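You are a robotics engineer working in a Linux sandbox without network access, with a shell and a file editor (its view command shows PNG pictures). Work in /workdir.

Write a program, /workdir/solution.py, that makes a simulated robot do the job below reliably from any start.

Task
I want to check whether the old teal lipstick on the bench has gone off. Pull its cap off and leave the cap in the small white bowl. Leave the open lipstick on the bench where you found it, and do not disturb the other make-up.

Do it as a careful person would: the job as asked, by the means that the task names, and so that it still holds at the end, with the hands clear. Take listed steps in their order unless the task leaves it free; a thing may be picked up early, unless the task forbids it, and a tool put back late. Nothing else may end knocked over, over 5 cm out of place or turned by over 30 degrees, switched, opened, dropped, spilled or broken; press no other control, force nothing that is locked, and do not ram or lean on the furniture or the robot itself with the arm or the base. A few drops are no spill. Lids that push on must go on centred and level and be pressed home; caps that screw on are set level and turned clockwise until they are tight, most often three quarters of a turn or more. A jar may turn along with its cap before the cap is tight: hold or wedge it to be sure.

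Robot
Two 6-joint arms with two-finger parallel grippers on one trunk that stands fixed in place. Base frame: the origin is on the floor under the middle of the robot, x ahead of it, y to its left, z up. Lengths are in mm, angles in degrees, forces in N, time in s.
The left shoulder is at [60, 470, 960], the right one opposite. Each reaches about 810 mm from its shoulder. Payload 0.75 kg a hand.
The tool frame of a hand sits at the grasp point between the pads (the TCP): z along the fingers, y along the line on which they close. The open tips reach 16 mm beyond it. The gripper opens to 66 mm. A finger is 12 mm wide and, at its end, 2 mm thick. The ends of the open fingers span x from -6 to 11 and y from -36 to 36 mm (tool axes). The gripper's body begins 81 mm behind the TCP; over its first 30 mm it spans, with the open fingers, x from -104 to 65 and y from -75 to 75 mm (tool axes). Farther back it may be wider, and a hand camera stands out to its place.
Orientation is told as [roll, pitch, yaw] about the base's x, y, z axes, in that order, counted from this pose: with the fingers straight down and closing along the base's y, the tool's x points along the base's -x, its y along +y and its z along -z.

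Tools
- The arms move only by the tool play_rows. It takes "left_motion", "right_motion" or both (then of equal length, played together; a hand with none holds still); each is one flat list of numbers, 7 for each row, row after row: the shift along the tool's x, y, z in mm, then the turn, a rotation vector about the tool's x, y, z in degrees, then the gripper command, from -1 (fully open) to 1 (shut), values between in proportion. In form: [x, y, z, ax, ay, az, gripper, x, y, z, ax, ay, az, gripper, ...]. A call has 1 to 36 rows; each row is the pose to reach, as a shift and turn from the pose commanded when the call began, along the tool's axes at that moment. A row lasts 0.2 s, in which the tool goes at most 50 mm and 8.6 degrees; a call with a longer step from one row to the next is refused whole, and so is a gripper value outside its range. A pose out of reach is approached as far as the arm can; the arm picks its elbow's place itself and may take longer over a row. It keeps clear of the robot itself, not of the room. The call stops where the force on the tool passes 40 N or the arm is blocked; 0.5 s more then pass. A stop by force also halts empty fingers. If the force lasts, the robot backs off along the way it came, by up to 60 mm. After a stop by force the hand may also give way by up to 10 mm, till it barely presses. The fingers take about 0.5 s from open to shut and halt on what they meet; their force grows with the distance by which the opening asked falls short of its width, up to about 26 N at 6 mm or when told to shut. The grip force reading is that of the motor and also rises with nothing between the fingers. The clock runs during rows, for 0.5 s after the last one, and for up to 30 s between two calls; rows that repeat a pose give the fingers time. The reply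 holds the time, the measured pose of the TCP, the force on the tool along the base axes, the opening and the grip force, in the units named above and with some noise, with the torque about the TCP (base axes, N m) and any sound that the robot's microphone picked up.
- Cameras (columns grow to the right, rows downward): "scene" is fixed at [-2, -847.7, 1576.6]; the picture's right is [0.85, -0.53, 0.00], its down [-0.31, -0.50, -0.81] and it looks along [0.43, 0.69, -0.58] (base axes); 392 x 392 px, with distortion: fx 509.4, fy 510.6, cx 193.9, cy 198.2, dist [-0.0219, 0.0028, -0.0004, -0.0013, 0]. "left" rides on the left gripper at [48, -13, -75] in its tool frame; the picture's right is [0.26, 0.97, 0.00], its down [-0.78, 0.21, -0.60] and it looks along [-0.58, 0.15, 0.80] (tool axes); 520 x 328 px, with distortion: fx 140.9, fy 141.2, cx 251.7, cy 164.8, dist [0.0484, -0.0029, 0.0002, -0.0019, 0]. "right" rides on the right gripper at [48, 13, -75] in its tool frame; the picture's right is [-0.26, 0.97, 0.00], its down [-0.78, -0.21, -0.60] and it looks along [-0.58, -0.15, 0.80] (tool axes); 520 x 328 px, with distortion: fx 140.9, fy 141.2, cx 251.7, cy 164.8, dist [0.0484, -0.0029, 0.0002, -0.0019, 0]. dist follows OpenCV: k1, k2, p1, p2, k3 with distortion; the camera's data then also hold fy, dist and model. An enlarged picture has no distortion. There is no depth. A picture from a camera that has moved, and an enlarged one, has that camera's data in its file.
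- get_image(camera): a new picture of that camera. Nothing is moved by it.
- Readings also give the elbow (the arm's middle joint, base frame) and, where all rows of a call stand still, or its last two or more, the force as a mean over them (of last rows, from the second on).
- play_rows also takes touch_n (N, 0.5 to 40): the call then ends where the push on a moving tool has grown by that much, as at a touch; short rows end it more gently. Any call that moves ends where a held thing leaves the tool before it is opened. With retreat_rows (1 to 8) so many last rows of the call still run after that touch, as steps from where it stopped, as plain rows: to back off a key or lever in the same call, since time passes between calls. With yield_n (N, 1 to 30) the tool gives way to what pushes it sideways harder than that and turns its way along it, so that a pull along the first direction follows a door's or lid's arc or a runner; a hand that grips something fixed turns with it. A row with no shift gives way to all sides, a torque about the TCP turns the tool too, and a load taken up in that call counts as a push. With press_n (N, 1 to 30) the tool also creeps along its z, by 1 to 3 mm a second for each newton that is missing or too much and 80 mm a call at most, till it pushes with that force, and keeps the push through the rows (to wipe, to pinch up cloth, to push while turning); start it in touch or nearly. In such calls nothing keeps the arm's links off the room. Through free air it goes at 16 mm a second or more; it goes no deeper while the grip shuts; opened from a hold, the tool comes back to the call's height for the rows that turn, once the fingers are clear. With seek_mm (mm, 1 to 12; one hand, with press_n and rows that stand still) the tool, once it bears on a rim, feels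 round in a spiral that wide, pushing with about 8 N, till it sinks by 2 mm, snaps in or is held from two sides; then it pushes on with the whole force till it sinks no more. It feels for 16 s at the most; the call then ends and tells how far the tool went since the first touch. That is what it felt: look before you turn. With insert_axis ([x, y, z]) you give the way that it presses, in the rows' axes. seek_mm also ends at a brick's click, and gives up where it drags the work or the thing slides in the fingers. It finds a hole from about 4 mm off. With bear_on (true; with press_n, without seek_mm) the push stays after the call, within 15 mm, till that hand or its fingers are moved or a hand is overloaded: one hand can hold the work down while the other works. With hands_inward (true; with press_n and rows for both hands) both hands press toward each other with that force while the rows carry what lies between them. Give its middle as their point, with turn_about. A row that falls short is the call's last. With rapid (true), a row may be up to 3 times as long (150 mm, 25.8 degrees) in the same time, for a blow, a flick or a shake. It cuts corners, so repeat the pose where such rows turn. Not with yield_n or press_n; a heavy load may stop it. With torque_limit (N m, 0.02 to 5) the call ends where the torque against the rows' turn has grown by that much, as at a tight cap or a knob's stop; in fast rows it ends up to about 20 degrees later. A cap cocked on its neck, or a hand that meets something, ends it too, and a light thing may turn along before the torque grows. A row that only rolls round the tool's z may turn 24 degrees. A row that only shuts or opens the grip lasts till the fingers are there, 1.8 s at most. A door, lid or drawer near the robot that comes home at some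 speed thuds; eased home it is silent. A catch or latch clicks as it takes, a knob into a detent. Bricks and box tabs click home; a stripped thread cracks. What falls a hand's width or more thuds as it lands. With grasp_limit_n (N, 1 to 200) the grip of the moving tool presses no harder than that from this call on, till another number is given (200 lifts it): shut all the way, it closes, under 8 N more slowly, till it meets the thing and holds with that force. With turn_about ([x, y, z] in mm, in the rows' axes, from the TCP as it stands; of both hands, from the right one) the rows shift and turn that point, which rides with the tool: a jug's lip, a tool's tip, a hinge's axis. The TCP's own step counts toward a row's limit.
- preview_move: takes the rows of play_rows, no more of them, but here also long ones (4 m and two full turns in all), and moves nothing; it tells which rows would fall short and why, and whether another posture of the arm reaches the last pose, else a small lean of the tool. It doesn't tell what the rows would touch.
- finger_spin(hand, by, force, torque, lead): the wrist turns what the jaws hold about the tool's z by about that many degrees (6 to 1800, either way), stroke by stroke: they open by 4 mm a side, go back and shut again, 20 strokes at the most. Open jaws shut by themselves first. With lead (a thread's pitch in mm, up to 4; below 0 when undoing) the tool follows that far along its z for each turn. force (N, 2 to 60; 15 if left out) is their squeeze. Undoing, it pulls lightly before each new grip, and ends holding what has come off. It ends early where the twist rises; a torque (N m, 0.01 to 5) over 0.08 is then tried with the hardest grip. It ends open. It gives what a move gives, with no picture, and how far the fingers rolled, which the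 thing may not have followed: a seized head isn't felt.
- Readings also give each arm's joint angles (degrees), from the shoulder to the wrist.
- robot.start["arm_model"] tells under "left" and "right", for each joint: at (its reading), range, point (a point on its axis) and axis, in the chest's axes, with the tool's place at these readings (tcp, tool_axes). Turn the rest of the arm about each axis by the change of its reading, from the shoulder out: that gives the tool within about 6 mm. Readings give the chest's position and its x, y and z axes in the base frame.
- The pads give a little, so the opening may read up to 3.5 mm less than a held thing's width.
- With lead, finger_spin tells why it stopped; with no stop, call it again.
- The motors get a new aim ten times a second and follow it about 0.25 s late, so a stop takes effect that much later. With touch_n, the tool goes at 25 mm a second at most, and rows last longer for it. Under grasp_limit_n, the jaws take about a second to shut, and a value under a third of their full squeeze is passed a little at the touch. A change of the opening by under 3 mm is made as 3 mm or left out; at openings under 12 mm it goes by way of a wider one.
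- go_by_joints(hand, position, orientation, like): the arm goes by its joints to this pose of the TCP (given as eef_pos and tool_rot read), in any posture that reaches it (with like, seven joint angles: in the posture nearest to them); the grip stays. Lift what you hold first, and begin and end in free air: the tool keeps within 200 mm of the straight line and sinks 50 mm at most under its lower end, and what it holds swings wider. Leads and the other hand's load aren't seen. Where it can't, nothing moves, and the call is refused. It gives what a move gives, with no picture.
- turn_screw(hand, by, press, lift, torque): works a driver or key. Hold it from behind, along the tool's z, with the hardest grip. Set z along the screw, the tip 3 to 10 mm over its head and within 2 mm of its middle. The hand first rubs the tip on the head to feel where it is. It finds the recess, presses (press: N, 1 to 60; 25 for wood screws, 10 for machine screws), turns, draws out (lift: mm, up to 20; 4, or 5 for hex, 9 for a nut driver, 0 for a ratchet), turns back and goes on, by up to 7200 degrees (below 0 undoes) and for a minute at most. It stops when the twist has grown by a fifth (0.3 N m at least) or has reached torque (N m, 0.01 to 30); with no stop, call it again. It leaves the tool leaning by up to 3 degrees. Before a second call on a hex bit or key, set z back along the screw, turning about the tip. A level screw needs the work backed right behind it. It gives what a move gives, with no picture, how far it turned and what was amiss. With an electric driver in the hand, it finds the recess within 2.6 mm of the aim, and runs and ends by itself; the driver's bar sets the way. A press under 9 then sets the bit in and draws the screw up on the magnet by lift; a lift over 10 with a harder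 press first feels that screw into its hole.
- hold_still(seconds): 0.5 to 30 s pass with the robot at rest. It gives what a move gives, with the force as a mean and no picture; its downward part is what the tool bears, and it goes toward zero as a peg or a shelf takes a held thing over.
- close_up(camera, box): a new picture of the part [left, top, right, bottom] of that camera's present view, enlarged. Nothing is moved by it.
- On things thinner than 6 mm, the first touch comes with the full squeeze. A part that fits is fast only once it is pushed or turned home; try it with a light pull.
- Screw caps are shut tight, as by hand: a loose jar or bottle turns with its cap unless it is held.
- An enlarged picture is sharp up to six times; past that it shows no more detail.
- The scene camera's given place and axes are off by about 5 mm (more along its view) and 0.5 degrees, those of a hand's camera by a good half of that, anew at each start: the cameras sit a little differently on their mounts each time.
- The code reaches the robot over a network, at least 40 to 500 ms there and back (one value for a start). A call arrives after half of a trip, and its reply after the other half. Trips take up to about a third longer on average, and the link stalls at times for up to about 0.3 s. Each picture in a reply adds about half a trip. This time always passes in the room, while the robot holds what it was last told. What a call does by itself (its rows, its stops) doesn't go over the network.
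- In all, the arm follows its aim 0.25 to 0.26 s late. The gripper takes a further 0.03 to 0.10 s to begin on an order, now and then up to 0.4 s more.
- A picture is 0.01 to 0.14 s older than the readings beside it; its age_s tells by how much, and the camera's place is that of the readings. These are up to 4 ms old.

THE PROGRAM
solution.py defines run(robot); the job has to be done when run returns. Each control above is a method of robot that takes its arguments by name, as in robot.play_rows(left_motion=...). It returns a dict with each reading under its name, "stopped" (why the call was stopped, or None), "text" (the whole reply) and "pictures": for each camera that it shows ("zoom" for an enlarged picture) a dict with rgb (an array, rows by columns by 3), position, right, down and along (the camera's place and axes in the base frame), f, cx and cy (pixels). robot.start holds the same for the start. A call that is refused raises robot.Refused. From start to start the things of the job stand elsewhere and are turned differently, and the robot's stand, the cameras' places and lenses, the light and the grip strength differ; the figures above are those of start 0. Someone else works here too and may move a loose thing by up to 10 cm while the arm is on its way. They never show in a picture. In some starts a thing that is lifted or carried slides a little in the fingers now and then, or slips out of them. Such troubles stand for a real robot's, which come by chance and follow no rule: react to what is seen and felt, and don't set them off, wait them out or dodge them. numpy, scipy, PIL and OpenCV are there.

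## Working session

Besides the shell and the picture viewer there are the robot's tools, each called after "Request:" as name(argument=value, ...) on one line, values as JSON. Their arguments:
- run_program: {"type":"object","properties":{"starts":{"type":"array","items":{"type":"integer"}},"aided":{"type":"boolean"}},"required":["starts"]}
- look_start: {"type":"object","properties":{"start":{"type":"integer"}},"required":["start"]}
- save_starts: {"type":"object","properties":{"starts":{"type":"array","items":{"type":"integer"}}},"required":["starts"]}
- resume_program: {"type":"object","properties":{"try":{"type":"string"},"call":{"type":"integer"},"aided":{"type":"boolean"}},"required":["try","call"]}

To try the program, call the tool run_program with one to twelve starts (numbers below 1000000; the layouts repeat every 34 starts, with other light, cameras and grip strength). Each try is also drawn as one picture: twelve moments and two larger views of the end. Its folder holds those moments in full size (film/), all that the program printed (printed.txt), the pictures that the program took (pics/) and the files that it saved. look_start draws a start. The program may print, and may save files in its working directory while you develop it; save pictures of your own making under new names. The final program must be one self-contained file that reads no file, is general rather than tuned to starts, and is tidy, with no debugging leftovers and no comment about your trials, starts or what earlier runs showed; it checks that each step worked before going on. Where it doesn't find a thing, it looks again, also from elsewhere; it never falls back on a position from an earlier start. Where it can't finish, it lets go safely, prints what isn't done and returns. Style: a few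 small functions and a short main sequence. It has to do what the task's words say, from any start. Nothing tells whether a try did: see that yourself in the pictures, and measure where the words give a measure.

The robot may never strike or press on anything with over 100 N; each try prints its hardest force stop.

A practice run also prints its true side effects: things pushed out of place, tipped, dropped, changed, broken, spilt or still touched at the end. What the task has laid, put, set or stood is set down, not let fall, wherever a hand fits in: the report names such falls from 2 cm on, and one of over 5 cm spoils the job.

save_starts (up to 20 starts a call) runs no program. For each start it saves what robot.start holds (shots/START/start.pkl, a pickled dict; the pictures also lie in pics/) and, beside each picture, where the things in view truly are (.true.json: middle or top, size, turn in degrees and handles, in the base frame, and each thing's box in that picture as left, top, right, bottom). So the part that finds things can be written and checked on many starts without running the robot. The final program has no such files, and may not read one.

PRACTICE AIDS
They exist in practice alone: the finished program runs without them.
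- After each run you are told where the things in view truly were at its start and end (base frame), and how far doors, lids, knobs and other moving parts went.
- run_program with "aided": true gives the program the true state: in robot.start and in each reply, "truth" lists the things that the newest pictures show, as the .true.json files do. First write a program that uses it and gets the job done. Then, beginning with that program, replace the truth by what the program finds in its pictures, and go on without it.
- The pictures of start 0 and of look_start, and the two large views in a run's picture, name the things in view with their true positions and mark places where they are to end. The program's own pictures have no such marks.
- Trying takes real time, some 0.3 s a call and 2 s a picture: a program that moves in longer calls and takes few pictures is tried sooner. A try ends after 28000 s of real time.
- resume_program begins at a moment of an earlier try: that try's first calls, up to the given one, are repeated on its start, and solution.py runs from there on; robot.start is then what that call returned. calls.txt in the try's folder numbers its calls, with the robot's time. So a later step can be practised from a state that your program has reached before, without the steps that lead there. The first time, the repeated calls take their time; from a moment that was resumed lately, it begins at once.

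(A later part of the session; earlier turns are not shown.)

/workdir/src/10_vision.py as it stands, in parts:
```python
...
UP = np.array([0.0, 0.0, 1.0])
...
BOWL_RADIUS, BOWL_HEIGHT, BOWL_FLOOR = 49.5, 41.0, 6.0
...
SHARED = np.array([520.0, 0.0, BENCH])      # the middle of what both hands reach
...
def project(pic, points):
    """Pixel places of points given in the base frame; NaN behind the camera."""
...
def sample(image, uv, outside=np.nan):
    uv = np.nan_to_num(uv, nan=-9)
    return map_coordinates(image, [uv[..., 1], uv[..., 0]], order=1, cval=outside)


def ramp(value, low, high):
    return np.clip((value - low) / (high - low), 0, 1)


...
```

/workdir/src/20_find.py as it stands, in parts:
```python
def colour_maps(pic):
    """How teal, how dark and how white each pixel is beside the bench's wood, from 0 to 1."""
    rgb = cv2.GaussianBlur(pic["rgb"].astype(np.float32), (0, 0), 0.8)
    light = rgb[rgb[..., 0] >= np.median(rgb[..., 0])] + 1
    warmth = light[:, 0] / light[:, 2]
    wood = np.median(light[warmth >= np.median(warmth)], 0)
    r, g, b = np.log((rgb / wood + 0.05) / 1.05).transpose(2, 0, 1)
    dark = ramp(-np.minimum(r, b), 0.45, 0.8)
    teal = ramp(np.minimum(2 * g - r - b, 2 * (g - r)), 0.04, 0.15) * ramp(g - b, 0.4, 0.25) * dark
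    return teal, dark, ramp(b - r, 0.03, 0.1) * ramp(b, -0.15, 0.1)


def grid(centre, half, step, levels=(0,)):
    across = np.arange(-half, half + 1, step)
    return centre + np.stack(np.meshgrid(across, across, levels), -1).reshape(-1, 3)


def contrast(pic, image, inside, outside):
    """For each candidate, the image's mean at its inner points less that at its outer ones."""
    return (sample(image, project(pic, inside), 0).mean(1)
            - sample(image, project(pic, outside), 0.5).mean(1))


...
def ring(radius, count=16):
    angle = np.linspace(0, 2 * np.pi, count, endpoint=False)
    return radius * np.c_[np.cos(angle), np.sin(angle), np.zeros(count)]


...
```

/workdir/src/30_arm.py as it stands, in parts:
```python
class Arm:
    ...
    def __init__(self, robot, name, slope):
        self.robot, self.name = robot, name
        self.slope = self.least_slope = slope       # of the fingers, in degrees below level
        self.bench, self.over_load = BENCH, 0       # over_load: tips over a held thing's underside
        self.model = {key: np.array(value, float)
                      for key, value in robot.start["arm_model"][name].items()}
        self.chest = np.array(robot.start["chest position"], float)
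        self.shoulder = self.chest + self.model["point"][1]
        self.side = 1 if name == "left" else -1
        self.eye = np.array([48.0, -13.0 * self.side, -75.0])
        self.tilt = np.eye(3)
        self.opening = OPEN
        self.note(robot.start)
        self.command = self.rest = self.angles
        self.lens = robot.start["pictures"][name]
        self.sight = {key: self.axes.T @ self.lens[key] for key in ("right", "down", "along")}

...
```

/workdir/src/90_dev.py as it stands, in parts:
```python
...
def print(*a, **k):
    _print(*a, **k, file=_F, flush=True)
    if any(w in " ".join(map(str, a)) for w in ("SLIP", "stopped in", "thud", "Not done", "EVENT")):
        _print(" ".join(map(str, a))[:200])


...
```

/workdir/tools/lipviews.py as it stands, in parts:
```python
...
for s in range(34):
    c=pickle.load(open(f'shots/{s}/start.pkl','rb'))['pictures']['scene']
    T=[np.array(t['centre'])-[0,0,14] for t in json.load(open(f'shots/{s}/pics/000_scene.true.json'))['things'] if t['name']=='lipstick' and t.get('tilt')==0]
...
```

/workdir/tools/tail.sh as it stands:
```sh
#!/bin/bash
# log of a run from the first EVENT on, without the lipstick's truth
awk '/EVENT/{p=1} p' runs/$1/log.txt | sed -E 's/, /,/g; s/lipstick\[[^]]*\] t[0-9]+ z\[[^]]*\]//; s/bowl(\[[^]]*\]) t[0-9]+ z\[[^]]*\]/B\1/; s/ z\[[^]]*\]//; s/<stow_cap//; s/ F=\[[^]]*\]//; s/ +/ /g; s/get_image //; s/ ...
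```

Request:
run_program(starts=[0,4,6,8,10,12], aided=true)

```text
start 0: the program ran to its end; ended at 77 s after 62 calls; force stops 0; side effects: none; picture: runs/021_start0/film.png
truly, at the start (base frame, mm): lipstick middle [530.0, -7.0, 749.0], turned -45.0 degrees; small bowl middle [563.0, -222.0, 756.0], turned -100.0 degrees; lipstick cap middle [530.0, -7.0, 787.0], turned -45.0 degrees; lipstick middle [523.0, 129.0, 744.0], turned -111.0 degrees; lipstick middle [523.0, 184.0, 745.0], turned -7.0 degrees; lipstick cap middle [527.0, 221.0, 745.0], turned -7.0 degrees; lipstick cap middle [558.0, 115.0, 744.0], turned -111.0 degrees; lipstick middle [624.0, 69.0, 745.0], turned -64.0 degrees; left bench drawer middle [334.0, 217.0, 631.0], slid to 0.0 (shut 0.0, open 320.0); lipstick middle [568.0, 289.0, 745.0], turned -78.0 degrees; lip cream tube cap middle [525.0, 370.0, 745.0], turned -123.0 degrees; lip cream tube middle [481.0, 399.0, 745.0], turned -123.0 degrees; lipstick cap middle [658.0, 86.0, 745.0], turned -64.0 degrees; lipstick cap middle [605.0, 296.0, 745.0], turned -78.0 degrees
truly, at the end (base frame, mm): lipstick middle [531.0, -5.0, 749.0], turned -46.0 degrees; small bowl middle [563.0, -222.0, 756.0], turned -100.0 degrees; lipstick cap middle [561.0, -227.0, 765.0], turned -41.0 degrees; lipstick middle [523.0, 129.0, 744.0], turned -111.0 degrees; lipstick middle [523.0, 184.0, 745.0], turned -7.0 degrees; lipstick cap middle [558.0, 115.0, 744.0], turned -111.0 degrees; lipstick cap middle [527.0, 221.0, 745.0], turned -7.0 degrees; party pink lipstick sleeve middle [531.0, -5.0, 784.0], turned to -0.0 degrees (shut 0.0, open 300.0); lipstick middle [624.0, 69.0, 745.0], turned -64.0 degrees;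 lipstick middle [568.0, 289.0, 745.0], turned -78.0 degrees; lipstick cap middle [658.0, 86.0, 745.0], turned -64.0 degrees; lipstick cap middle [605.0, 296.0, 745.0], turned -78.0 degrees; lip liner middle [700.0, 254.0, 740.0], turned -131.0 degrees; lip cream tube cap middle [525.0, 370.0, 745.0], turned -123.0 degrees; lipstick middle [747.0, 122.0, 745.0], turned -173.0 degrees; lip liner cap middle [740.0, 220.0, 741.0], turned -131.0 degrees
truly, parts that move: left bench drawer slides from 0 (shut) to 320 (open) mm: 0 at the start, 0 to 0 on the way, 0 at the end; party pink lipstick sleeve turns from 0 (shut) to 300 (open) degrees: -0 at the start, -0 to -0 on the way, -0 at the end
EVENT test shift spot_lipstick (0, 100)
EVENT test shift measure_bowl (0, -100)

start 4: the program ran to its end; ended at 79 s after 58 calls; force stops 0; side effects: none; picture: runs/021_start4/film.png
truly, at the start (base frame, mm): lipstick middle [566.0, 28.0, 749.0], turned -45.0 degrees; small bowl middle [709.0, -144.0, 756.0], turned 42.0 degrees; lipstick middle [558.0, 219.0, 745.0], turned -7.0 degrees; lipstick middle [558.0, 164.0, 744.0], turned -111.0 degrees; lipstick cap middle [566.0, 28.0, 787.0], turned -45.0 degrees; lipstick cap middle [562.0, 257.0, 745.0], turned -7.0 degrees; lipstick cap middle [593.0, 150.0, 744.0], turned -111.0 degrees; lipstick middle [603.0, 324.0, 745.0], turned -78.0 degrees; left bench drawer middle [369.0, 253.0, 631.0], slid to 0.0 (shut 0.0, open 320.0); lip cream tube middle [516.0, 435.0, 745.0], turned -123.0 degrees; lip cream tube cap middle [561.0, 406.0, 745.0], turned -123.0 degrees; lipstick middle [659.0, 104.0, 745.0], turned -64.0 degrees; lipstick cap middle [640.0, 332.0, 745.0], turned -78.0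 degrees; lipstick cap middle [693.0, 121.0, 745.0], turned -64.0 degrees; lip colour pan middle [463.0, 534.0, 741.0], turned -51.0 degrees
truly, at the end (base frame, mm): lipstick middle [564.0, 27.0, 749.0], turned -46.0 degrees; small bowl middle [709.0, -144.0, 756.0], turned 42.0 degrees; lipstick cap middle [707.0, -148.0, 765.0], turned -71.0 degrees; lipstick middle [558.0, 164.0, 744.0], turned -111.0 degrees; lipstick middle [558.0, 219.0, 745.0], turned -7.0 degrees; lipstick cap middle [593.0, 150.0, 744.0], turned -111.0 degrees; lipstick cap middle [562.0, 257.0, 745.0], turned -7.0 degrees; party pink lipstick sleeve middle [564.0, 27.0, 784.0], turned to 0.4 degrees (shut 0.0, open 300.0); lipstick middle [659.0, 104.0, 745.0], turned -64.0 degrees; lipstick middle [603.0, 324.0, 745.0], turned -78.0 degrees; lipstick cap middle [693.0, 121.0, 745.0], turned -64.0 degrees; lipstick cap middle [640.0, 332.0, 745.0], turned -78.0 degrees; liquid lipstick middle [850.0, -110.0, 743.0], turned -21.0 degrees; lip liner middle [736.0, 289.0, 740.0], turned -131.0 degrees; lip cream tube cap middle [561.0, 406.0, 745.0], turned -123.0 degrees; lipstick middle [782.0, 157.0, 745.0], turned -173.0 degrees
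truly, parts that move: left bench drawer slides from 0 (shut) to 320 (open) mm: 0 at the start, 0 to 0 on the way, 0 at the end; right bench drawer slides from 0 (shut) to 320 (open) mm: 0 at the start, 0 to 0 on the way, 0 at the end; party pink lipstick sleeve turns from 0 (shut) to 300 (open) degrees: 0.4 at the start, 0.4 to 0.4 on the way, 0.4 at the end
EVENT test shift spot_lipstick (0, -100)
EVENT test shift measure_bowl (0, 100)

start 6: the program ran to its end; ended at 79 s after 64 calls; force stops 0; side effects: none; picture: runs/021_start6/film.png
truly, at the start (base frame, mm): lipstick middle [495.0, 28.0, 749.0], turned -45.0 degrees; small bowl middle [567.0, -178.0, 756.0], turned -157.0 degrees; lipstick cap middle [495.0, 28.0, 787.0], turned -45.0 degrees; lipstick middle [487.0, 164.0, 744.0], turned -111.0 degrees; lipstick middle [487.0, 219.0, 745.0], turned -7.0 degrees; lipstick cap middle [523.0, 150.0, 744.0], turned -111.0 degrees; lipstick cap middle [492.0, 257.0, 745.0], turned -7.0 degrees; lipstick middle [589.0, 104.0, 745.0], turned -64.0 degrees
truly, at the end (base frame, mm): lipstick middle [495.0, 29.0, 749.0], turned -45.0 degrees; small bowl middle [567.0, -178.0, 756.0], turned -157.0 degrees; lipstick middle [487.0, 164.0, 744.0], turned -111.0 degrees; lipstick middle [487.0, 219.0, 745.0], turned -7.0 degrees; lipstick cap middle [567.0, -184.0, 765.0], turned -38.0 degrees; lipstick cap middle [523.0, 150.0, 744.0], turned -111.0 degrees; lipstick cap middle [492.0, 257.0, 745.0], turned -7.0 degrees; party pink lipstick sleeve middle [495.0, 29.0, 784.0], turned to 0.0 degrees (shut 0.0, open 300.0); lipstick middle [589.0, 104.0, 745.0], turned -64.0 degrees; lipstick middle [532.0, 324.0, 745.0], turned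 -78.0 degrees; lipstick cap middle [622.0, 121.0, 745.0], turned -64.0 degrees; lipstick cap middle [569.0, 332.0, 745.0], turned -78.0 degrees; lip liner middle [665.0, 289.0, 740.0], turned -131.0 degrees; lip cream tube cap middle [490.0, 406.0, 745.0], turned -123.0 degrees; lipstick middle [711.0, 157.0, 745.0], turned -173.0 degrees; lip liner cap middle [704.0, 255.0, 741.0], turned -131.0 degrees
truly, parts that move: left bench drawer slides from 0 (shut) to 320 (open) mm: 0 at the start, 0 to 0 on the way, 0 at the end; party pink lipstick sleeve turns from 0 (shut) to 300 (open) degrees: 0 at the start, 0 to 0 on the way, 0 at the end; right bench drawer slides from 0 (shut) to 320 (open) mm: 0 at the start, 0 to 0 on the way, 0 at the end
EVENT test shift spot_lipstick (-100, 0)
EVENT test shift measure_bowl (-90, 0)

start 8: the program ran to its end; ended at 93 s after 82 calls; force stops 0; side effects: none; picture: runs/021_start8/film.png
truly, at the start (base frame, mm): lipstick middle [530.0, -7.0, 749.0], turned -45.0 degrees; small bowl middle [588.0, -141.0, 756.0], turned 47.0 degrees; lipstick middle [523.0, 184.0, 745.0], turned -7.0 degrees; lipstick middle [523.0, 129.0, 744.0], turned -111.0 degrees; lipstick cap middle [530.0, -7.0, 787.0], turned -45.0 degrees; lipstick cap middle [527.0, 221.0, 745.0], turned -7.0 degrees; lipstick cap middle [558.0, 115.0, 744.0], turned -111.0 degrees; lipstick middle [568.0, 289.0, 745.0], turned -78.0 degrees; left bench drawer middle [334.0, 217.0, 631.0], slid to 0.0 (shut 0.0, open 320.0); lip cream tube middle [481.0, 399.0, 745.0], turned -123.0 degrees; lip cream tube cap middle [525.0, 370.0, 745.0], turned -123.0 degrees; lipstick middle [624.0, 69.0, 745.0], turned -64.0 degrees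; lipstick cap middle [605.0, 296.0, 745.0], turned -78.0 degrees; lipstick cap middle [658.0, 86.0, 745.0], turned -64.0 degrees
truly, at the end (base frame, mm): lipstick middle [528.0, -9.0, 749.0], turned -45.0 degrees; small bowl middle [588.0, -141.0, 756.0], turned 47.0 degrees; lipstick cap middle [588.0, -145.0, 765.0], turned -45.0 degrees; lipstick middle [523.0, 129.0, 744.0], turned -111.0 degrees; lipstick middle [523.0, 184.0, 745.0], turned -7.0 degrees; lipstick cap middle [558.0, 115.0, 744.0], turned -111.0 degrees; lipstick cap middle [527.0, 221.0, 745.0], turned -7.0 degrees; party pink lipstick sleeve middle [528.0, -9.0, 784.0], turned to 0.0 degrees (shut 0.0, open 300.0); lipstick middle [624.0, 69.0, 745.0], turned -64.0 degrees; lipstick middle [568.0, 289.0, 745.0], turned -78.0 degrees; lipstick cap middle [658.0, 86.0, 745.0], turned -64.0 degrees; lipstick cap middle [605.0, 296.0, 745.0], turned -78.0 degrees; lip liner middle [700.0, 254.0, 740.0], turned -131.0 degrees; lip cream tube cap middle [525.0, 370.0, 745.0], turned -123.0 degrees; lipstick middle [747.0, 122.0, 745.0], turned -173.0 degrees; liquid lipstick middle [814.0, -145.0, 743.0], turned -21.0 degrees
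truly, parts that move: left bench drawer slides from 0 (shut) to 320 (open) mm: 0 at the start, 0 to 0 on the way, 0 at the end; party pink lipstick sleeve turns from 0 (shut) to 300 (open) degrees: 0 at the start, 0 to 0 on the way, 0 at the end
EVENT test shift find_lipstick (-70, -60)
EVENT test shift measure_bowl (0, -90)

start 10: the program ran to its end; ended at 84 s after 75 calls; force stops 0; side effects: none; picture: runs/021_start10/film.png
truly, at the start (base frame, mm): lipstick middle [566.0, 28.0, 749.0], turned -45.0 degrees; small bowl middle [591.0, -187.0, 756.0], turned 149.0 degrees; lipstick cap middle [566.0, 28.0, 787.0], turned -45.0 degrees
truly, at the end (base frame, mm): lipstick middle [566.0, 28.0, 749.0], turned -46.0 degrees; small bowl middle [591.0, -187.0, 756.0], turned 149.0 degrees; lipstick cap middle [591.0, -189.0, 765.0], turned -35.0 degrees; lipstick middle [558.0, 164.0, 744.0], turned -111.0 degrees; lipstick middle [558.0, 219.0, 745.0], turned -7.0 degrees; lipstick cap middle [593.0, 150.0, 744.0], turned -111.0 degrees; lipstick cap middle [562.0, 257.0, 745.0], turned -7.0 degrees; party pink lipstick tip middle [566.0, 29.0, 791.0], slid to -0.0 (shut 0.0, open 15.0); party pink lipstick sleeve middle [566.0, 28.0, 784.0], turned to -0.0 degrees (shut 0.0, open 300.0); lipstick middle [659.0, 104.0, 745.0], turned -64.0 degrees; lipstick middle [603.0, 324.0, 745.0], turned -78.0 degrees; lipstick cap middle [693.0, 121.0, 745.0], turned -64.0 degrees; lipstick cap middle [640.0, 332.0, 745.0], turned -78.0 degrees; lip cream tube cap middle [561.0, 406.0, 745.0], turned -123.0 degrees; lip liner middle [736.0, 289.0, 740.0], turned -131.0 degrees; lipstick middle [782.0, 157.0, 745.0], turned -173.0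 degrees
truly, parts that move: left bench drawer slides from 0 (shut) to 320 (open) mm: 0 at the start, 0 to 0 on the way, 0 at the end; party pink lipstick sleeve turns from 0 (shut) to 300 (open) degrees: -0 at the start, -0 to -0 on the way, -0 at the end; party pink lipstick tip slides from 0 (shut) to 15 (open) mm: -0 at the start, -0 to -0 on the way, -0 at the end
EVENT test shift find_lipstick (25, 0)
EVENT test shift measure_bowl (20, -90)

start 12: the program ran to its end; ended at 122 s after 95 calls; force stops 0; side effects: none; picture: runs/021_start12/film.png
truly, at the start (base frame, mm): lipstick middle [530.0, -7.0, 749.0], turned -45.0 degrees; small bowl middle [612.0, -70.0, 756.0], turned 76.0 degrees; lipstick middle [522.0, 184.0, 745.0], turned -7.0 degrees; lipstick middle [523.0, 129.0, 744.0], turned -111.0 degrees; lipstick cap middle [527.0, 222.0, 745.0], turned -7.0 degrees; lipstick cap middle [530.0, -7.0, 787.0], turned -45.0 degrees; lipstick cap middle [558.0, 115.0, 744.0], turned -111.0 degrees; lipstick middle [568.0, 289.0, 745.0], turned -78.0 degrees; left bench drawer middle [334.0, 217.0, 631.0], slid to 0.0 (shut 0.0, open 320.0); lip cream tube middle [481.0, 400.0, 745.0], turned -123.0 degrees; lip cream tube cap middle [525.0, 371.0, 745.0], turned -123.0 degrees; lipstick cap middle [604.0, 297.0, 745.0], turned -78.0 degrees; lipstick middle [624.0, 69.0, 745.0], turned -64.0 degrees
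truly, at the end (base frame, mm): lipstick middle [529.0, -6.0, 749.0], turned -45.0 degrees; small bowl middle [615.0, -66.0, 756.0], turned 78.0 degrees; lipstick middle [523.0, 129.0, 744.0], turned -111.0 degrees; lipstick middle [522.0, 184.0, 745.0], turned -7.0 degrees; lipstick cap middle [558.0, 115.0, 744.0], turned -111.0 degrees; lipstick cap middle [611.0, -64.0, 753.0], turned -21.0 degrees; lipstick cap middle [527.0, 222.0, 745.0], turned -7.0 degrees; party pink lipstick sleeve middle [529.0, -6.0, 784.0], turned to -0.0 degrees (shut 0.0, open 300.0); lipstick middle [624.0, 69.0, 745.0], turned -64.0 degrees; lipstick middle [568.0, 289.0, 745.0], turned -78.0 degrees; lipstick cap middle [658.0, 86.0, 745.0], turned -64.0 degrees; lip gloss middle [757.0, -45.0, 743.0], turned -72.0 degrees; lip liner middle [700.0, 254.0, 740.0], turned -131.0 degrees; lip cream tube cap middle [525.0, 371.0, 745.0], turned -123.0 degrees; liquid lipstick middle [814.0, -145.0, 743.0], turned -21.0 degrees; lipstick middle [747.0, 122.0, 745.0], turned -173.0 degrees
truly, parts that move: left bench drawer slides from 0 (shut) to 320 (open) mm: 0 at the start, 0 to 0 on the way, 0 at the end; party pink lipstick sleeve turns from 0 (shut) to 300 (open) degrees: -0 at the start, -0 to -0 on the way, -0 at the end; party pink lipstick tip slides from 0 (shut) to 15 (open) mm: -0 at the start, -0 to -0 on the way, -0 at the end; right bench drawer slides from 0 (shut) to 320 (open) mm: 0 at the start, 0 to 0 on the way, 0 at the end
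EVENT test shift find_lipstick (-12, -14)
EVENT test drop move<hover<search<stow_cap
```

```bash
cd /workdir && for r in 021_start8 021_start10 021_start12; do echo $r; tools/tail.sh $r 8 130; done; echo; awk '/test drop/{p=1} p' runs/021_start12/log.txt | sed -E 's/, /,/g; s/lipstick\[[^]]*\] t[0-9]+ z\[[^]]*\]//; s/bowl(\[[^]]*\]) t[0-9]+ z\[[^]]*\]/B\1/; s/ z\[[^]]*\]//; s/<stow_cap//; s/ +/ /g; s/get_image //; s/ g=[0-9.]+//' | grep -E "^\[[0-9]+\] t=" | cut -c1-170
```

```text
021_start8
EVENT test shift find_lipstick (-70,-60)
[8] t=14.9 move<take<open_lipstick R p=[473.1,-103.1,837.7] r=[9.2,-57.0,77.2] w=66.0 B[588,-141,756] cap[530,-7,787] t0
[9] look<measure_lipstick<take<open_lipstick close_up right B[588,-141,756] cap[530,-7,787] t0
 fit5 [479.9 -64.6 748.4 -3.2 0. ] d=[ 5.1 6.4 1.2 -3.2 0. ] match 0.07
[10] t=16.3 grip<let_go<open_lipstick R p=[473.0,-103.2,838.0] r=[9.3,-57.0,77.2] w=66.0 B[588,-141,756] cap[530,-7,787] t0
[11] t=17.9 move<let_go<open_lipstick R p=[472.4,-103.7,868.4] r=[8.9,-56.9,77.8] w=66.0 B[588,-141,756] cap[530,-7,787] t0
[12] t=19.6 move<let_go<open_lipstick R p=[466.4,-161.7,869.8] r=[9.2,-57.4,77.1] w=66.0 B[588,-141,756] cap[530,-7,787] t0
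[13] t=20.6 grip<let_go<open_lipstick L p=[536.7,85.0,858.9] r=[-1.2,-47.8,-83.9] w=66.0 B[588,-141,756] cap[530,-7,787] t0
021_start10
EVENT test shift find_lipstick (25,0)
[8] t=13.8 move<take<open_lipstick R p=[580.6,0.1,832.6] r=[1.1,-54.1,59.3] w=66.0 B[591,-187,756] cap[566,28,787] t0
[9] look<measure_lipstick<take<open_lipstick close_up right B[591,-187,756] cap[566,28,787] t0
 fit5 [594.1 31.9 734. 0.2 0. ] d=[-1.5 2.4 -6. 0.2 0. ] match 0.12
[10] t=15.1 grip<let_go<open_lipstick R p=[580.8,0.4,832.9] r=[1.0,-54.1,59.4] w=66.0 B[591,-187,756] cap[566,28,787] t0
[11] t=16.7 move<let_go<open_lipstick R p=[580.2,0.2,855.9] r=[1.4,-53.4,59.2] w=66.0 B[591,-187,756] cap[566,28,787] t0
[12] t=18.5 move<let_go<open_lipstick R p=[550.4,-50.4,869.4] r=[1.5,-53.9,58.9] w=66.0 B[591,-187,756] cap[566,28,787] t0
[13] t=19.5 grip<let_go<open_lipstick L p=[554.8,102.9,857.7] r=[-1.5,-48.1,-83.6] w=66.0 B[591,-187,756] cap[566,28,787] t0
021_start12
EVENT test shift find_lipstick (-12,-14)
[8] t=14.7 move<take<open_lipstick R p=[507.4,-47.1,825.6] r=[-7.2,-52.1,90.7] w=66.0 B[612,-70,756] cap[530,-7,787] t0
[9] look<measure_lipstick<take<open_lipstick close_up right B[612,-70,756] cap[530,-7,787] t0
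 fit5 [507. -16.4 735.2 0.6 0. ] d=[-2.1 -2.2 1.6 0.6 0. ] match 0.20
[10] t=16.2 grip<let_go<open_lipstick R p=[507.5,-46.8,825.5] r=[-7.3,-52.1,90.8] w=66.0 B[612,-70,756] cap[530,-7,787] t0
[11] t=17.8 move<let_go<open_lipstick R p=[505.8,-47.2,850.0] r=[-6.5,-51.7,90.7] w=66.0 B[612,-70,756] cap[530,-7,787] t0
[12] t=19.7 move<let_go<open_lipstick R p=[501.7,-106.4,867.3] r=[-6.8,-52.0,90.6] w=66.0 B[612,-70,756] cap[530,-7,787] t0
[13] t=20.7 grip<let_go<open_lipstick L p=[522.8,55.4,858.5] r=[-1.0,-47.8,-84.3] w=66.0 B[612,-70,756] cap[530,-7,787] t0

[63] t=77.2 move<hover<search R p=[591.8,-163.4,867.1] r=[-7.7,-52.6,86.4] F=[-16.4,-4.9,3.4] w=0.0 B[612,-70,756] cap[587,-152,746] t90
[66] t=79.1 grip<fetch_cap R p=[592.3,-163.9,867.1] r=[-7.7,-52.7,86.4] F=[-18.8,-4.7,3.4] w=45.8 B[612,-70,756] cap[587,-152,746] t90
[68] t=81.2 move<hover<search<fetch_cap R p=[584.3,-235.1,857.6] r=[-5.7,-52.5,89.2] F=[17.1,4.1,-7.9] w=45.8 B[612,-70,756] cap[587,-152,746] t90
[70] t=85.9 move<fetch_cap R p=[581.8,-154.5,847.7] r=[-4.8,-16.8,33.0] F=[-21.8,-13.9,0.0] w=45.8 B[612,-70,756] cap[587,-152,746] t90
[72] t=90.2 move<fetch_cap R p=[580.8,-148.2,837.9] r=[-1.8,-39.9,-20.0] F=[-17.2,-17.4,3.0] w=45.8 B[612,-70,756] cap[587,-152,746] t90
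[74] t=92.4 move<fetch_cap R p=[579.3,-149.3,793.1] r=[-0.6,-34.6,-30.7] F=[-19.7,-17.3,3.6] w=45.8 B[612,-70,756] cap[587,-152,746] t90
[76] t=94.7 move<fetch_cap R p=[585.6,-148.4,755.7] r=[-2.4,-40.1,-19.5] F=[6.5,8.7,7.8] w=46.4 B[615,-66,756] cap[587,-152,746] t90
[77] t=96.0 grip<fetch_cap R p=[585.6,-150.3,755.3] r=[-2.8,-39.7,-19.2] F=[-14.1,-11.8,10.6] w=21.2 B[615,-66,756] cap[584,-153,746] t90
[78] t=98.6 move<fetch_cap R p=[583.5,-150.6,850.3] r=[-2.4,-38.6,-19.5] F=[-1.1,0.6,-9.8] w=21.0 B[615,-66,756] cap[582,-153,841] t91
[79] t=104.1 move<hover<search R p=[575.2,-151.2,870.6] r=[-6.1,-39.0,73.5] F=[-18.4,-7.3,1.9] w=21.0 B[615,-66,756] cap[577,-154,865] t89
[81] t=106.3 move<hover<set_in_bowl R p=[595.8,-87.9,828.2] r=[-5.8,-38.3,73.7] F=[-21.2,-11.5,2.5] w=20.8 B[615,-66,756] cap[597,-91,822] t90
[83] t=108.4 move<hover<search R p=[573.5,-140.9,858.4] r=[-5.1,-38.2,73.1] F=[19.7,10.6,-6.1] w=20.8 B[615,-66,756] cap[575,-144,853] t90
[85] t=110.6 move<hover<set_in_bowl R p=[596.3,-86.5,834.8] r=[-6.4,-38.5,74.2] F=[-22.0,-12.6,2.1] w=20.8 B[615,-66,756] cap[598,-89,829] t90
[87] t=112.5 move<hover<set_in_bowl R p=[607.0,-69.3,821.9] r=[-5.8,-38.9,69.1] F=[-20.1,-13.9,3.6] w=20.8 B[615,-66,756] cap[609,-72,816] t89
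[88] t=114.4 move<hover<set_in_bowl R p=[607.5,-68.2,772.6] r=[-5.6,-39.0,68.0] F=[-17.8,-11.3,6.4] w=20.8 B[615,-66,756] cap[609,-71,767] t89
[89] t=115.6 grip<let_go<set_in_bowl R p=[608.3,-67.8,773.1] r=[-5.7,-39.0,67.9] F=[-18.0,-10.6,4.9] w=31.8 B[615,-66,756] cap[611,-65,753] t90
[90] t=117.3 move<let_go<set_in_bowl R p=[606.1,-68.6,792.1] r=[-5.4,-38.1,68.2] F=[17.5,9.3,-10.7] w=31.8 B[615,-66,756] cap[611,-64,753] t90
[91] t=119.3 move<let_go<set_in_bowl R p=[581.0,-122.6,869.0] r=[-5.5,-38.6,67.9] F=[19.4,10.9,-6.4] w=31.8 B[615,-66,756] cap[611,-64,753] t90
[92] t=121.0 move<hover<search R p=[574.4,-141.6,863.7] r=[-5.9,-38.7,73.5] F=[19.8,10.1,-6.8] w=31.8 B[615,-66,756] cap[611,-64,753] t90
```

```bash
cd /workdir && grep -A2 -E "^\[(80|82|84|86)\]" runs/021_start12/log.txt | cut -c1-120; python - <<'EOF'
import pickle, cv2, numpy as np
log = pickle.load(open('runs/021_start12/log.pkl','rb'))
t=[e['pic']['rgb'][::-1,::-1,::-1] for e in log if e['n'] in (80,82,84,86)]
cv2.imwrite('view/a.png', np.vstack([np.hstack(t[:2]),np.hstack(t[2:])]))
EOF
```

```text
[80] look<search<stow_cap get_image right lipstick[529, -6, 749] t0 z[735, 763] bowl[615, -66, 756] t0 z[735, 776] cap[5
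    fit30 [601.4 -68.1 779.8] d=[ 4.4  0.4 -0.2] match 0.85
    bowl [601.4 -68.1 738.8]
--
[82] look<set_in_bowl<stow_cap get_image right lipstick[529, -6, 749] t0 z[735, 763] bowl[615, -66, 756] t0 z[735, 776] 
    bowl None
[83] t=108.4 move<hover<search<stow_cap R p=[573.5, -140.9, 858.4] r=[-5.1, -38.2, 73.1] F=[19.7, 10.6, -6.1] w=20.8 g=3
--
[84] look<search<stow_cap get_image right lipstick[529, -6, 749] t0 z[735, 763] bowl[615, -66, 756] t0 z[735, 776] cap[5
    fit31 [601.7 -67.9 779.9] d=[ 4.3  0.1 -0.2] match 0.81
    bowl [601.7 -67.9 738.9]
--
[86] look<set_in_bowl<stow_cap get_image right lipstick[529, -6, 749] t0 z[735, 763] bowl[615, -66, 756] t0 z[735, 776] 
    fit32 [608.8 -65.6 776.3] d=[3.1 2.3 2.5] match 0.88
    bowl [608.8 -65.6 735.3]
```

View /workdir/view/a.png

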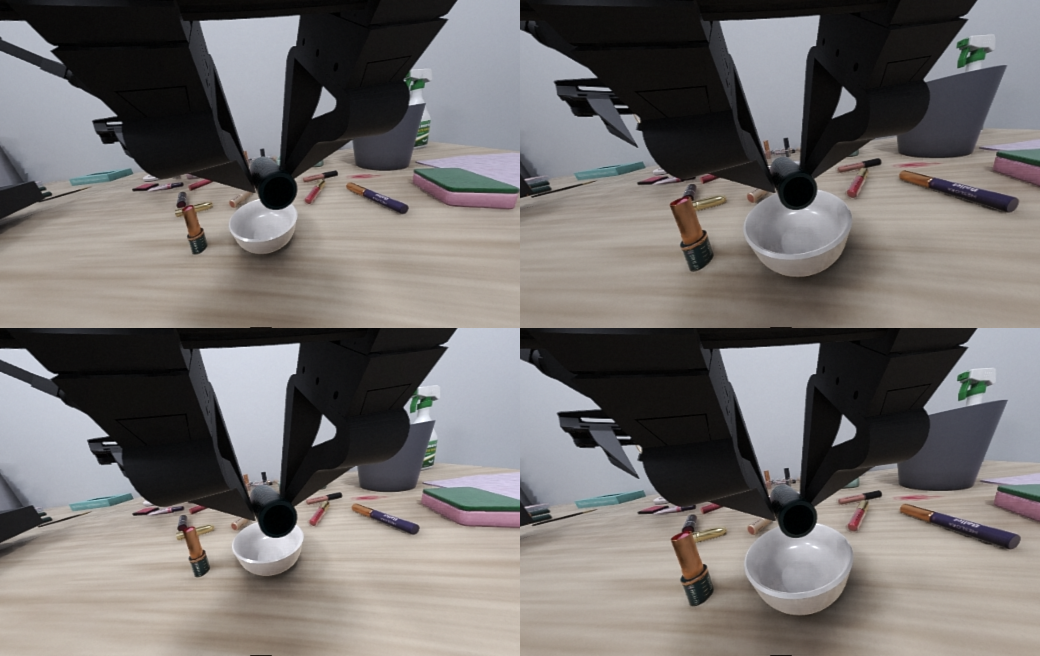

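```bash
cd /workdir && cat > tools/bowlmargin.py <<'EOF'
import sys, pickle, glob, re, numpy as np, cv2
exec(open('src/10_vision.py').read() + open('src/20_find.py').read())
np.set_printoptions(precision=1, suppress=True, linewidth=200)
def scores(pic, near, half):
    _, dark, white = colour_maps(pic)
    white = np.maximum(white, dark / 2)
    rims = grid(near + BOWL_HEIGHT * UP, half, 4, (-6, 6))
    rims = rims[sample(cv2.blur(white, (5, 5)), project(pic, rims), 0) > 0.3][:, None]
    inside = np.vstack([ring(20, 6), ring(BOWL_RADIUS - 7)])
    s = contrast(pic, white, rims + inside, rims + ring(BOWL_RADIUS + 9))
    d = np.linalg.norm((rims[:, 0] - near)[:, :2], axis=1)
    return s[d < 25].max(initial=0), s[d > 70].max(initial=0)
out = {'search': [], 'set_in': []}
for d in sorted(glob.glob('runs/01[6-9]_*') + glob.glob('runs/02*_*')):
    try: log = {e['n']: e for e in pickle.load(open(d + '/log.pkl', 'rb'))}
    except Exception: continue
    lines = open(d + '/log.txt').read().split('\n')
    found = []
    for i, l in enumerate(lines):
        m = re.match(r'\[(\d+)\] (look\S*) get_image right', l)
        if not m: continue
        nxt = [x for x in lines[i+1:i+3] if x.strip().startswith('bowl')]
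        if nxt and not lines[i+1].startswith('['): found.append((int(m[1]), m[2], nxt[0]))
    pos = [np.array(re.findall(r'[-\d.]+', f[2]), float) for f in found if 'None' not in f[2]]
    if not pos: continue
    near = np.median(pos, 0)
    for n, who, res in found:
        e = log[n]
        dist = np.linalg.norm((e['position'] - near)[:2])
        if dist > 110 or e['axes'][2, 2] < -0.85: continue
        s, f = scores(e['pic'], near, 160)
        out['set_in' if dist < 50 else 'search'].append((round(s, 2), round(f, 2), d[5:], n))
for k, v in out.items():
    v.sort()
    print(k, len(v), 'median', np.median([x[0] for x in v]), 'false max', max(x[1] for x in v))
    for x in v[:8]: print('   ', float(x[0]), float(x[1]), x[2:])
EOF
python tools/bowlmargin.py
```

```text
Traceback (most recent call last):
  File "/workdir/tools/bowlmargin.py", line 29, in <module>
    dist = np.linalg.norm((e['position'] - near)[:2])
                           ~~~~~~~~~~~~~~^~~~~~
ValueError: operands could not be broadcast together with shapes (3,) (4,) 
```

```bash
cd /workdir && sed -i "s/np.array(re.findall(r'\[-\\\\d.\]+', f\[2\]), float)/np.array(re.findall(r'[-\\\\d.]+', f[2])[:3], float)/" tools/bowlmargin.py && grep -n "findall" tools/bowlmargin.py && python tools/bowlmargin.py
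```

```text
24:    pos = [np.array(re.findall(r'[-\d.]+', f[2])[:3], float) for f in found if 'None' not in f[2]]
search 84 median 0.78499997 false max 0.37
    0.6600000262260437 0.1599999964237213 ('019_start11', 59)
    0.6600000262260437 0.1899999976158142 ('021_start12', 84)
    0.6800000071525574 0.11999999731779099 ('019_start5', 66)
    0.699999988079071 0.2199999988079071 ('018_start11', 37)
    0.7099999785423279 0.20000000298023224 ('020_start98', 38)
    0.7200000286102295 0.15000000596046448 ('019_start3', 60)
    0.7300000190734863 0.18000000715255737 ('021_start12', 80)
    0.7300000190734863 0.2199999988079071 ('020_start500012', 54)
set_in 46 median 0.71500003 false max 0.31
    0.15000000596046448 0.1899999976158142 ('018_start5', 77)
    0.5400000214576721 0.20000000298023224 ('021_start12', 82)
    0.5600000023841858 0.1899999976158142 ('021_start4', 49)
    0.6000000238418579 0.18000000715255737 ('019_start11', 61)
    0.6100000143051147 0.1899999976158142 ('021_start12', 86)
    0.6499999761581421 0.23000000417232513 ('017_start4032', 42)
    0.6600000262260437 0.1599999964237213 ('019_start5', 68)
    0.6600000262260437 0.2199999988079071 ('016_start20', 40)
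```

```bash
cd /workdir && cat > tools/bowlscene.py <<'EOF'
import sys, pickle, glob, json, numpy as np, cv2
src = open('src/10_vision.py').read() + open('src/20_find.py').read()
if len(sys.argv) > 1: src = src.replace('ramp(b, -0.15, 0.1)', sys.argv[1])
exec(src)
t = open('tools/bowlmargin.py').read()
exec(t[t.index('def scores'):t.index('out = {')].replace('return s[d < 25].max(initial=0), s[d > 70].max(initial=0)', 'return s, rims[:, 0]'))
res = []
for f in sorted(glob.glob('shots/*/start.pkl')):
    st = pickle.load(open(f, 'rb'))
    tj = glob.glob(f.replace('start.pkl', '') + '**/*scene*.true.json', recursive=True)
    tr = json.load(open(tj[0]))
    tr = tr if isinstance(tr, list) else tr.get('things', tr)
    b = [x for x in tr if x['name'] == 'small bowl']
    s, r = scores(st['pictures']['scene'], SHARED, 330)
    d = np.linalg.norm(r[:, :2] - b[0]['centre'][:2], axis=1) if b else np.full(len(s), 999)
    res.append((round(float(s[d < 25].max(initial=0)), 2), round(float(s[d > 70].max(initial=0)), 2), f.split('/')[1]))
print(len(res), 'true low', sorted(res)[:7]); print('false high', sorted(res, key=lambda x: -x[1])[:6])
EOF
python tools/bowlscene.py; python tools/bowlscene.py 'ramp(b, -0.3, 0)'; sed "s/^exec(open('src\/10_vision.py').read() + open('src\/20_find.py').read())/exec((open('src\/10_vision.py').read() + open('src\/20_find.py').read()).replace('ramp(b, -0.15, 0.1)', 'ramp(b, -0.3, 0)'))/" tools/bowlmargin.py > /tmp/bm2.py && python /tmp/bm2.py | cut -c1-80
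```

```text
34 true low [(0.2, 0.33, '1'), (0.43, 0.24, '24'), (0.98, 0.18, '8'), (0.98, 0.25, '10'), (0.98, 0.32, '22'), (0.98, 0.33, '14'), (0.98, 0.41, '13')]
false high [(1.0, 0.43, '11'), (0.99, 0.42, '17'), (0.98, 0.41, '13'), (0.99, 0.39, '16'), (0.99, 0.39, '32'), (0.99, 0.38, '5')]
34 true low [(0.21, 0.31, '1'), (0.46, 0.26, '24'), (0.97, 0.27, '10'), (0.98, 0.23, '8'), (0.98, 0.29, '33'), (0.98, 0.29, '4'), (0.98, 0.31, '22')]
false high [(0.98, 0.43, '13'), (0.99, 0.41, '16'), (0.99, 0.4, '3'), (0.99, 0.4, '5'), (0.99, 0.39, '0'), (1.0, 0.39, '11')]
search 84 median 0.815 false max 0.44
    0.6700000166893005 0.1599999964237213 ('019_start11', 59)
    0.6899999976158142 0.11999999731779099 ('019_start5', 66)
    0.699999988079071 0.2199999988079071 ('018_start11', 37)
    0.7200000286102295 0.15000000596046448 ('019_start3', 60)
    0.7200000286102295 0.1599999964237213 ('021_start12', 84)
    0.7300000190734863 0.25999999046325684 ('017_start5033', 40)
    0.7400000095367432 0.23000000417232513 ('020_start98', 38)
    0.7400000095367432 0.3199999928474426 ('019_start5', 40)
set_in 46 median 0.76 false max 0.38
    0.20000000298023224 0.1899999976158142 ('018_start5', 77)
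    0.6399999856948853 0.1899999976158142 ('021_start4', 49)
    0.6800000071525574 0.20000000298023224 ('021_start12', 82)
    0.6899999976158142 0.17000000178813934 ('019_start11', 61)
    0.6899999976158142 0.23999999463558197 ('018_start11', 39)
    0.7099999785423279 0.25 ('017_start2030', 46)
    0.7200000286102295 0.3199999928474426 ('017_start5033', 42)
    0.7300000190734863 0.1599999964237213 ('019_start5', 68)
```

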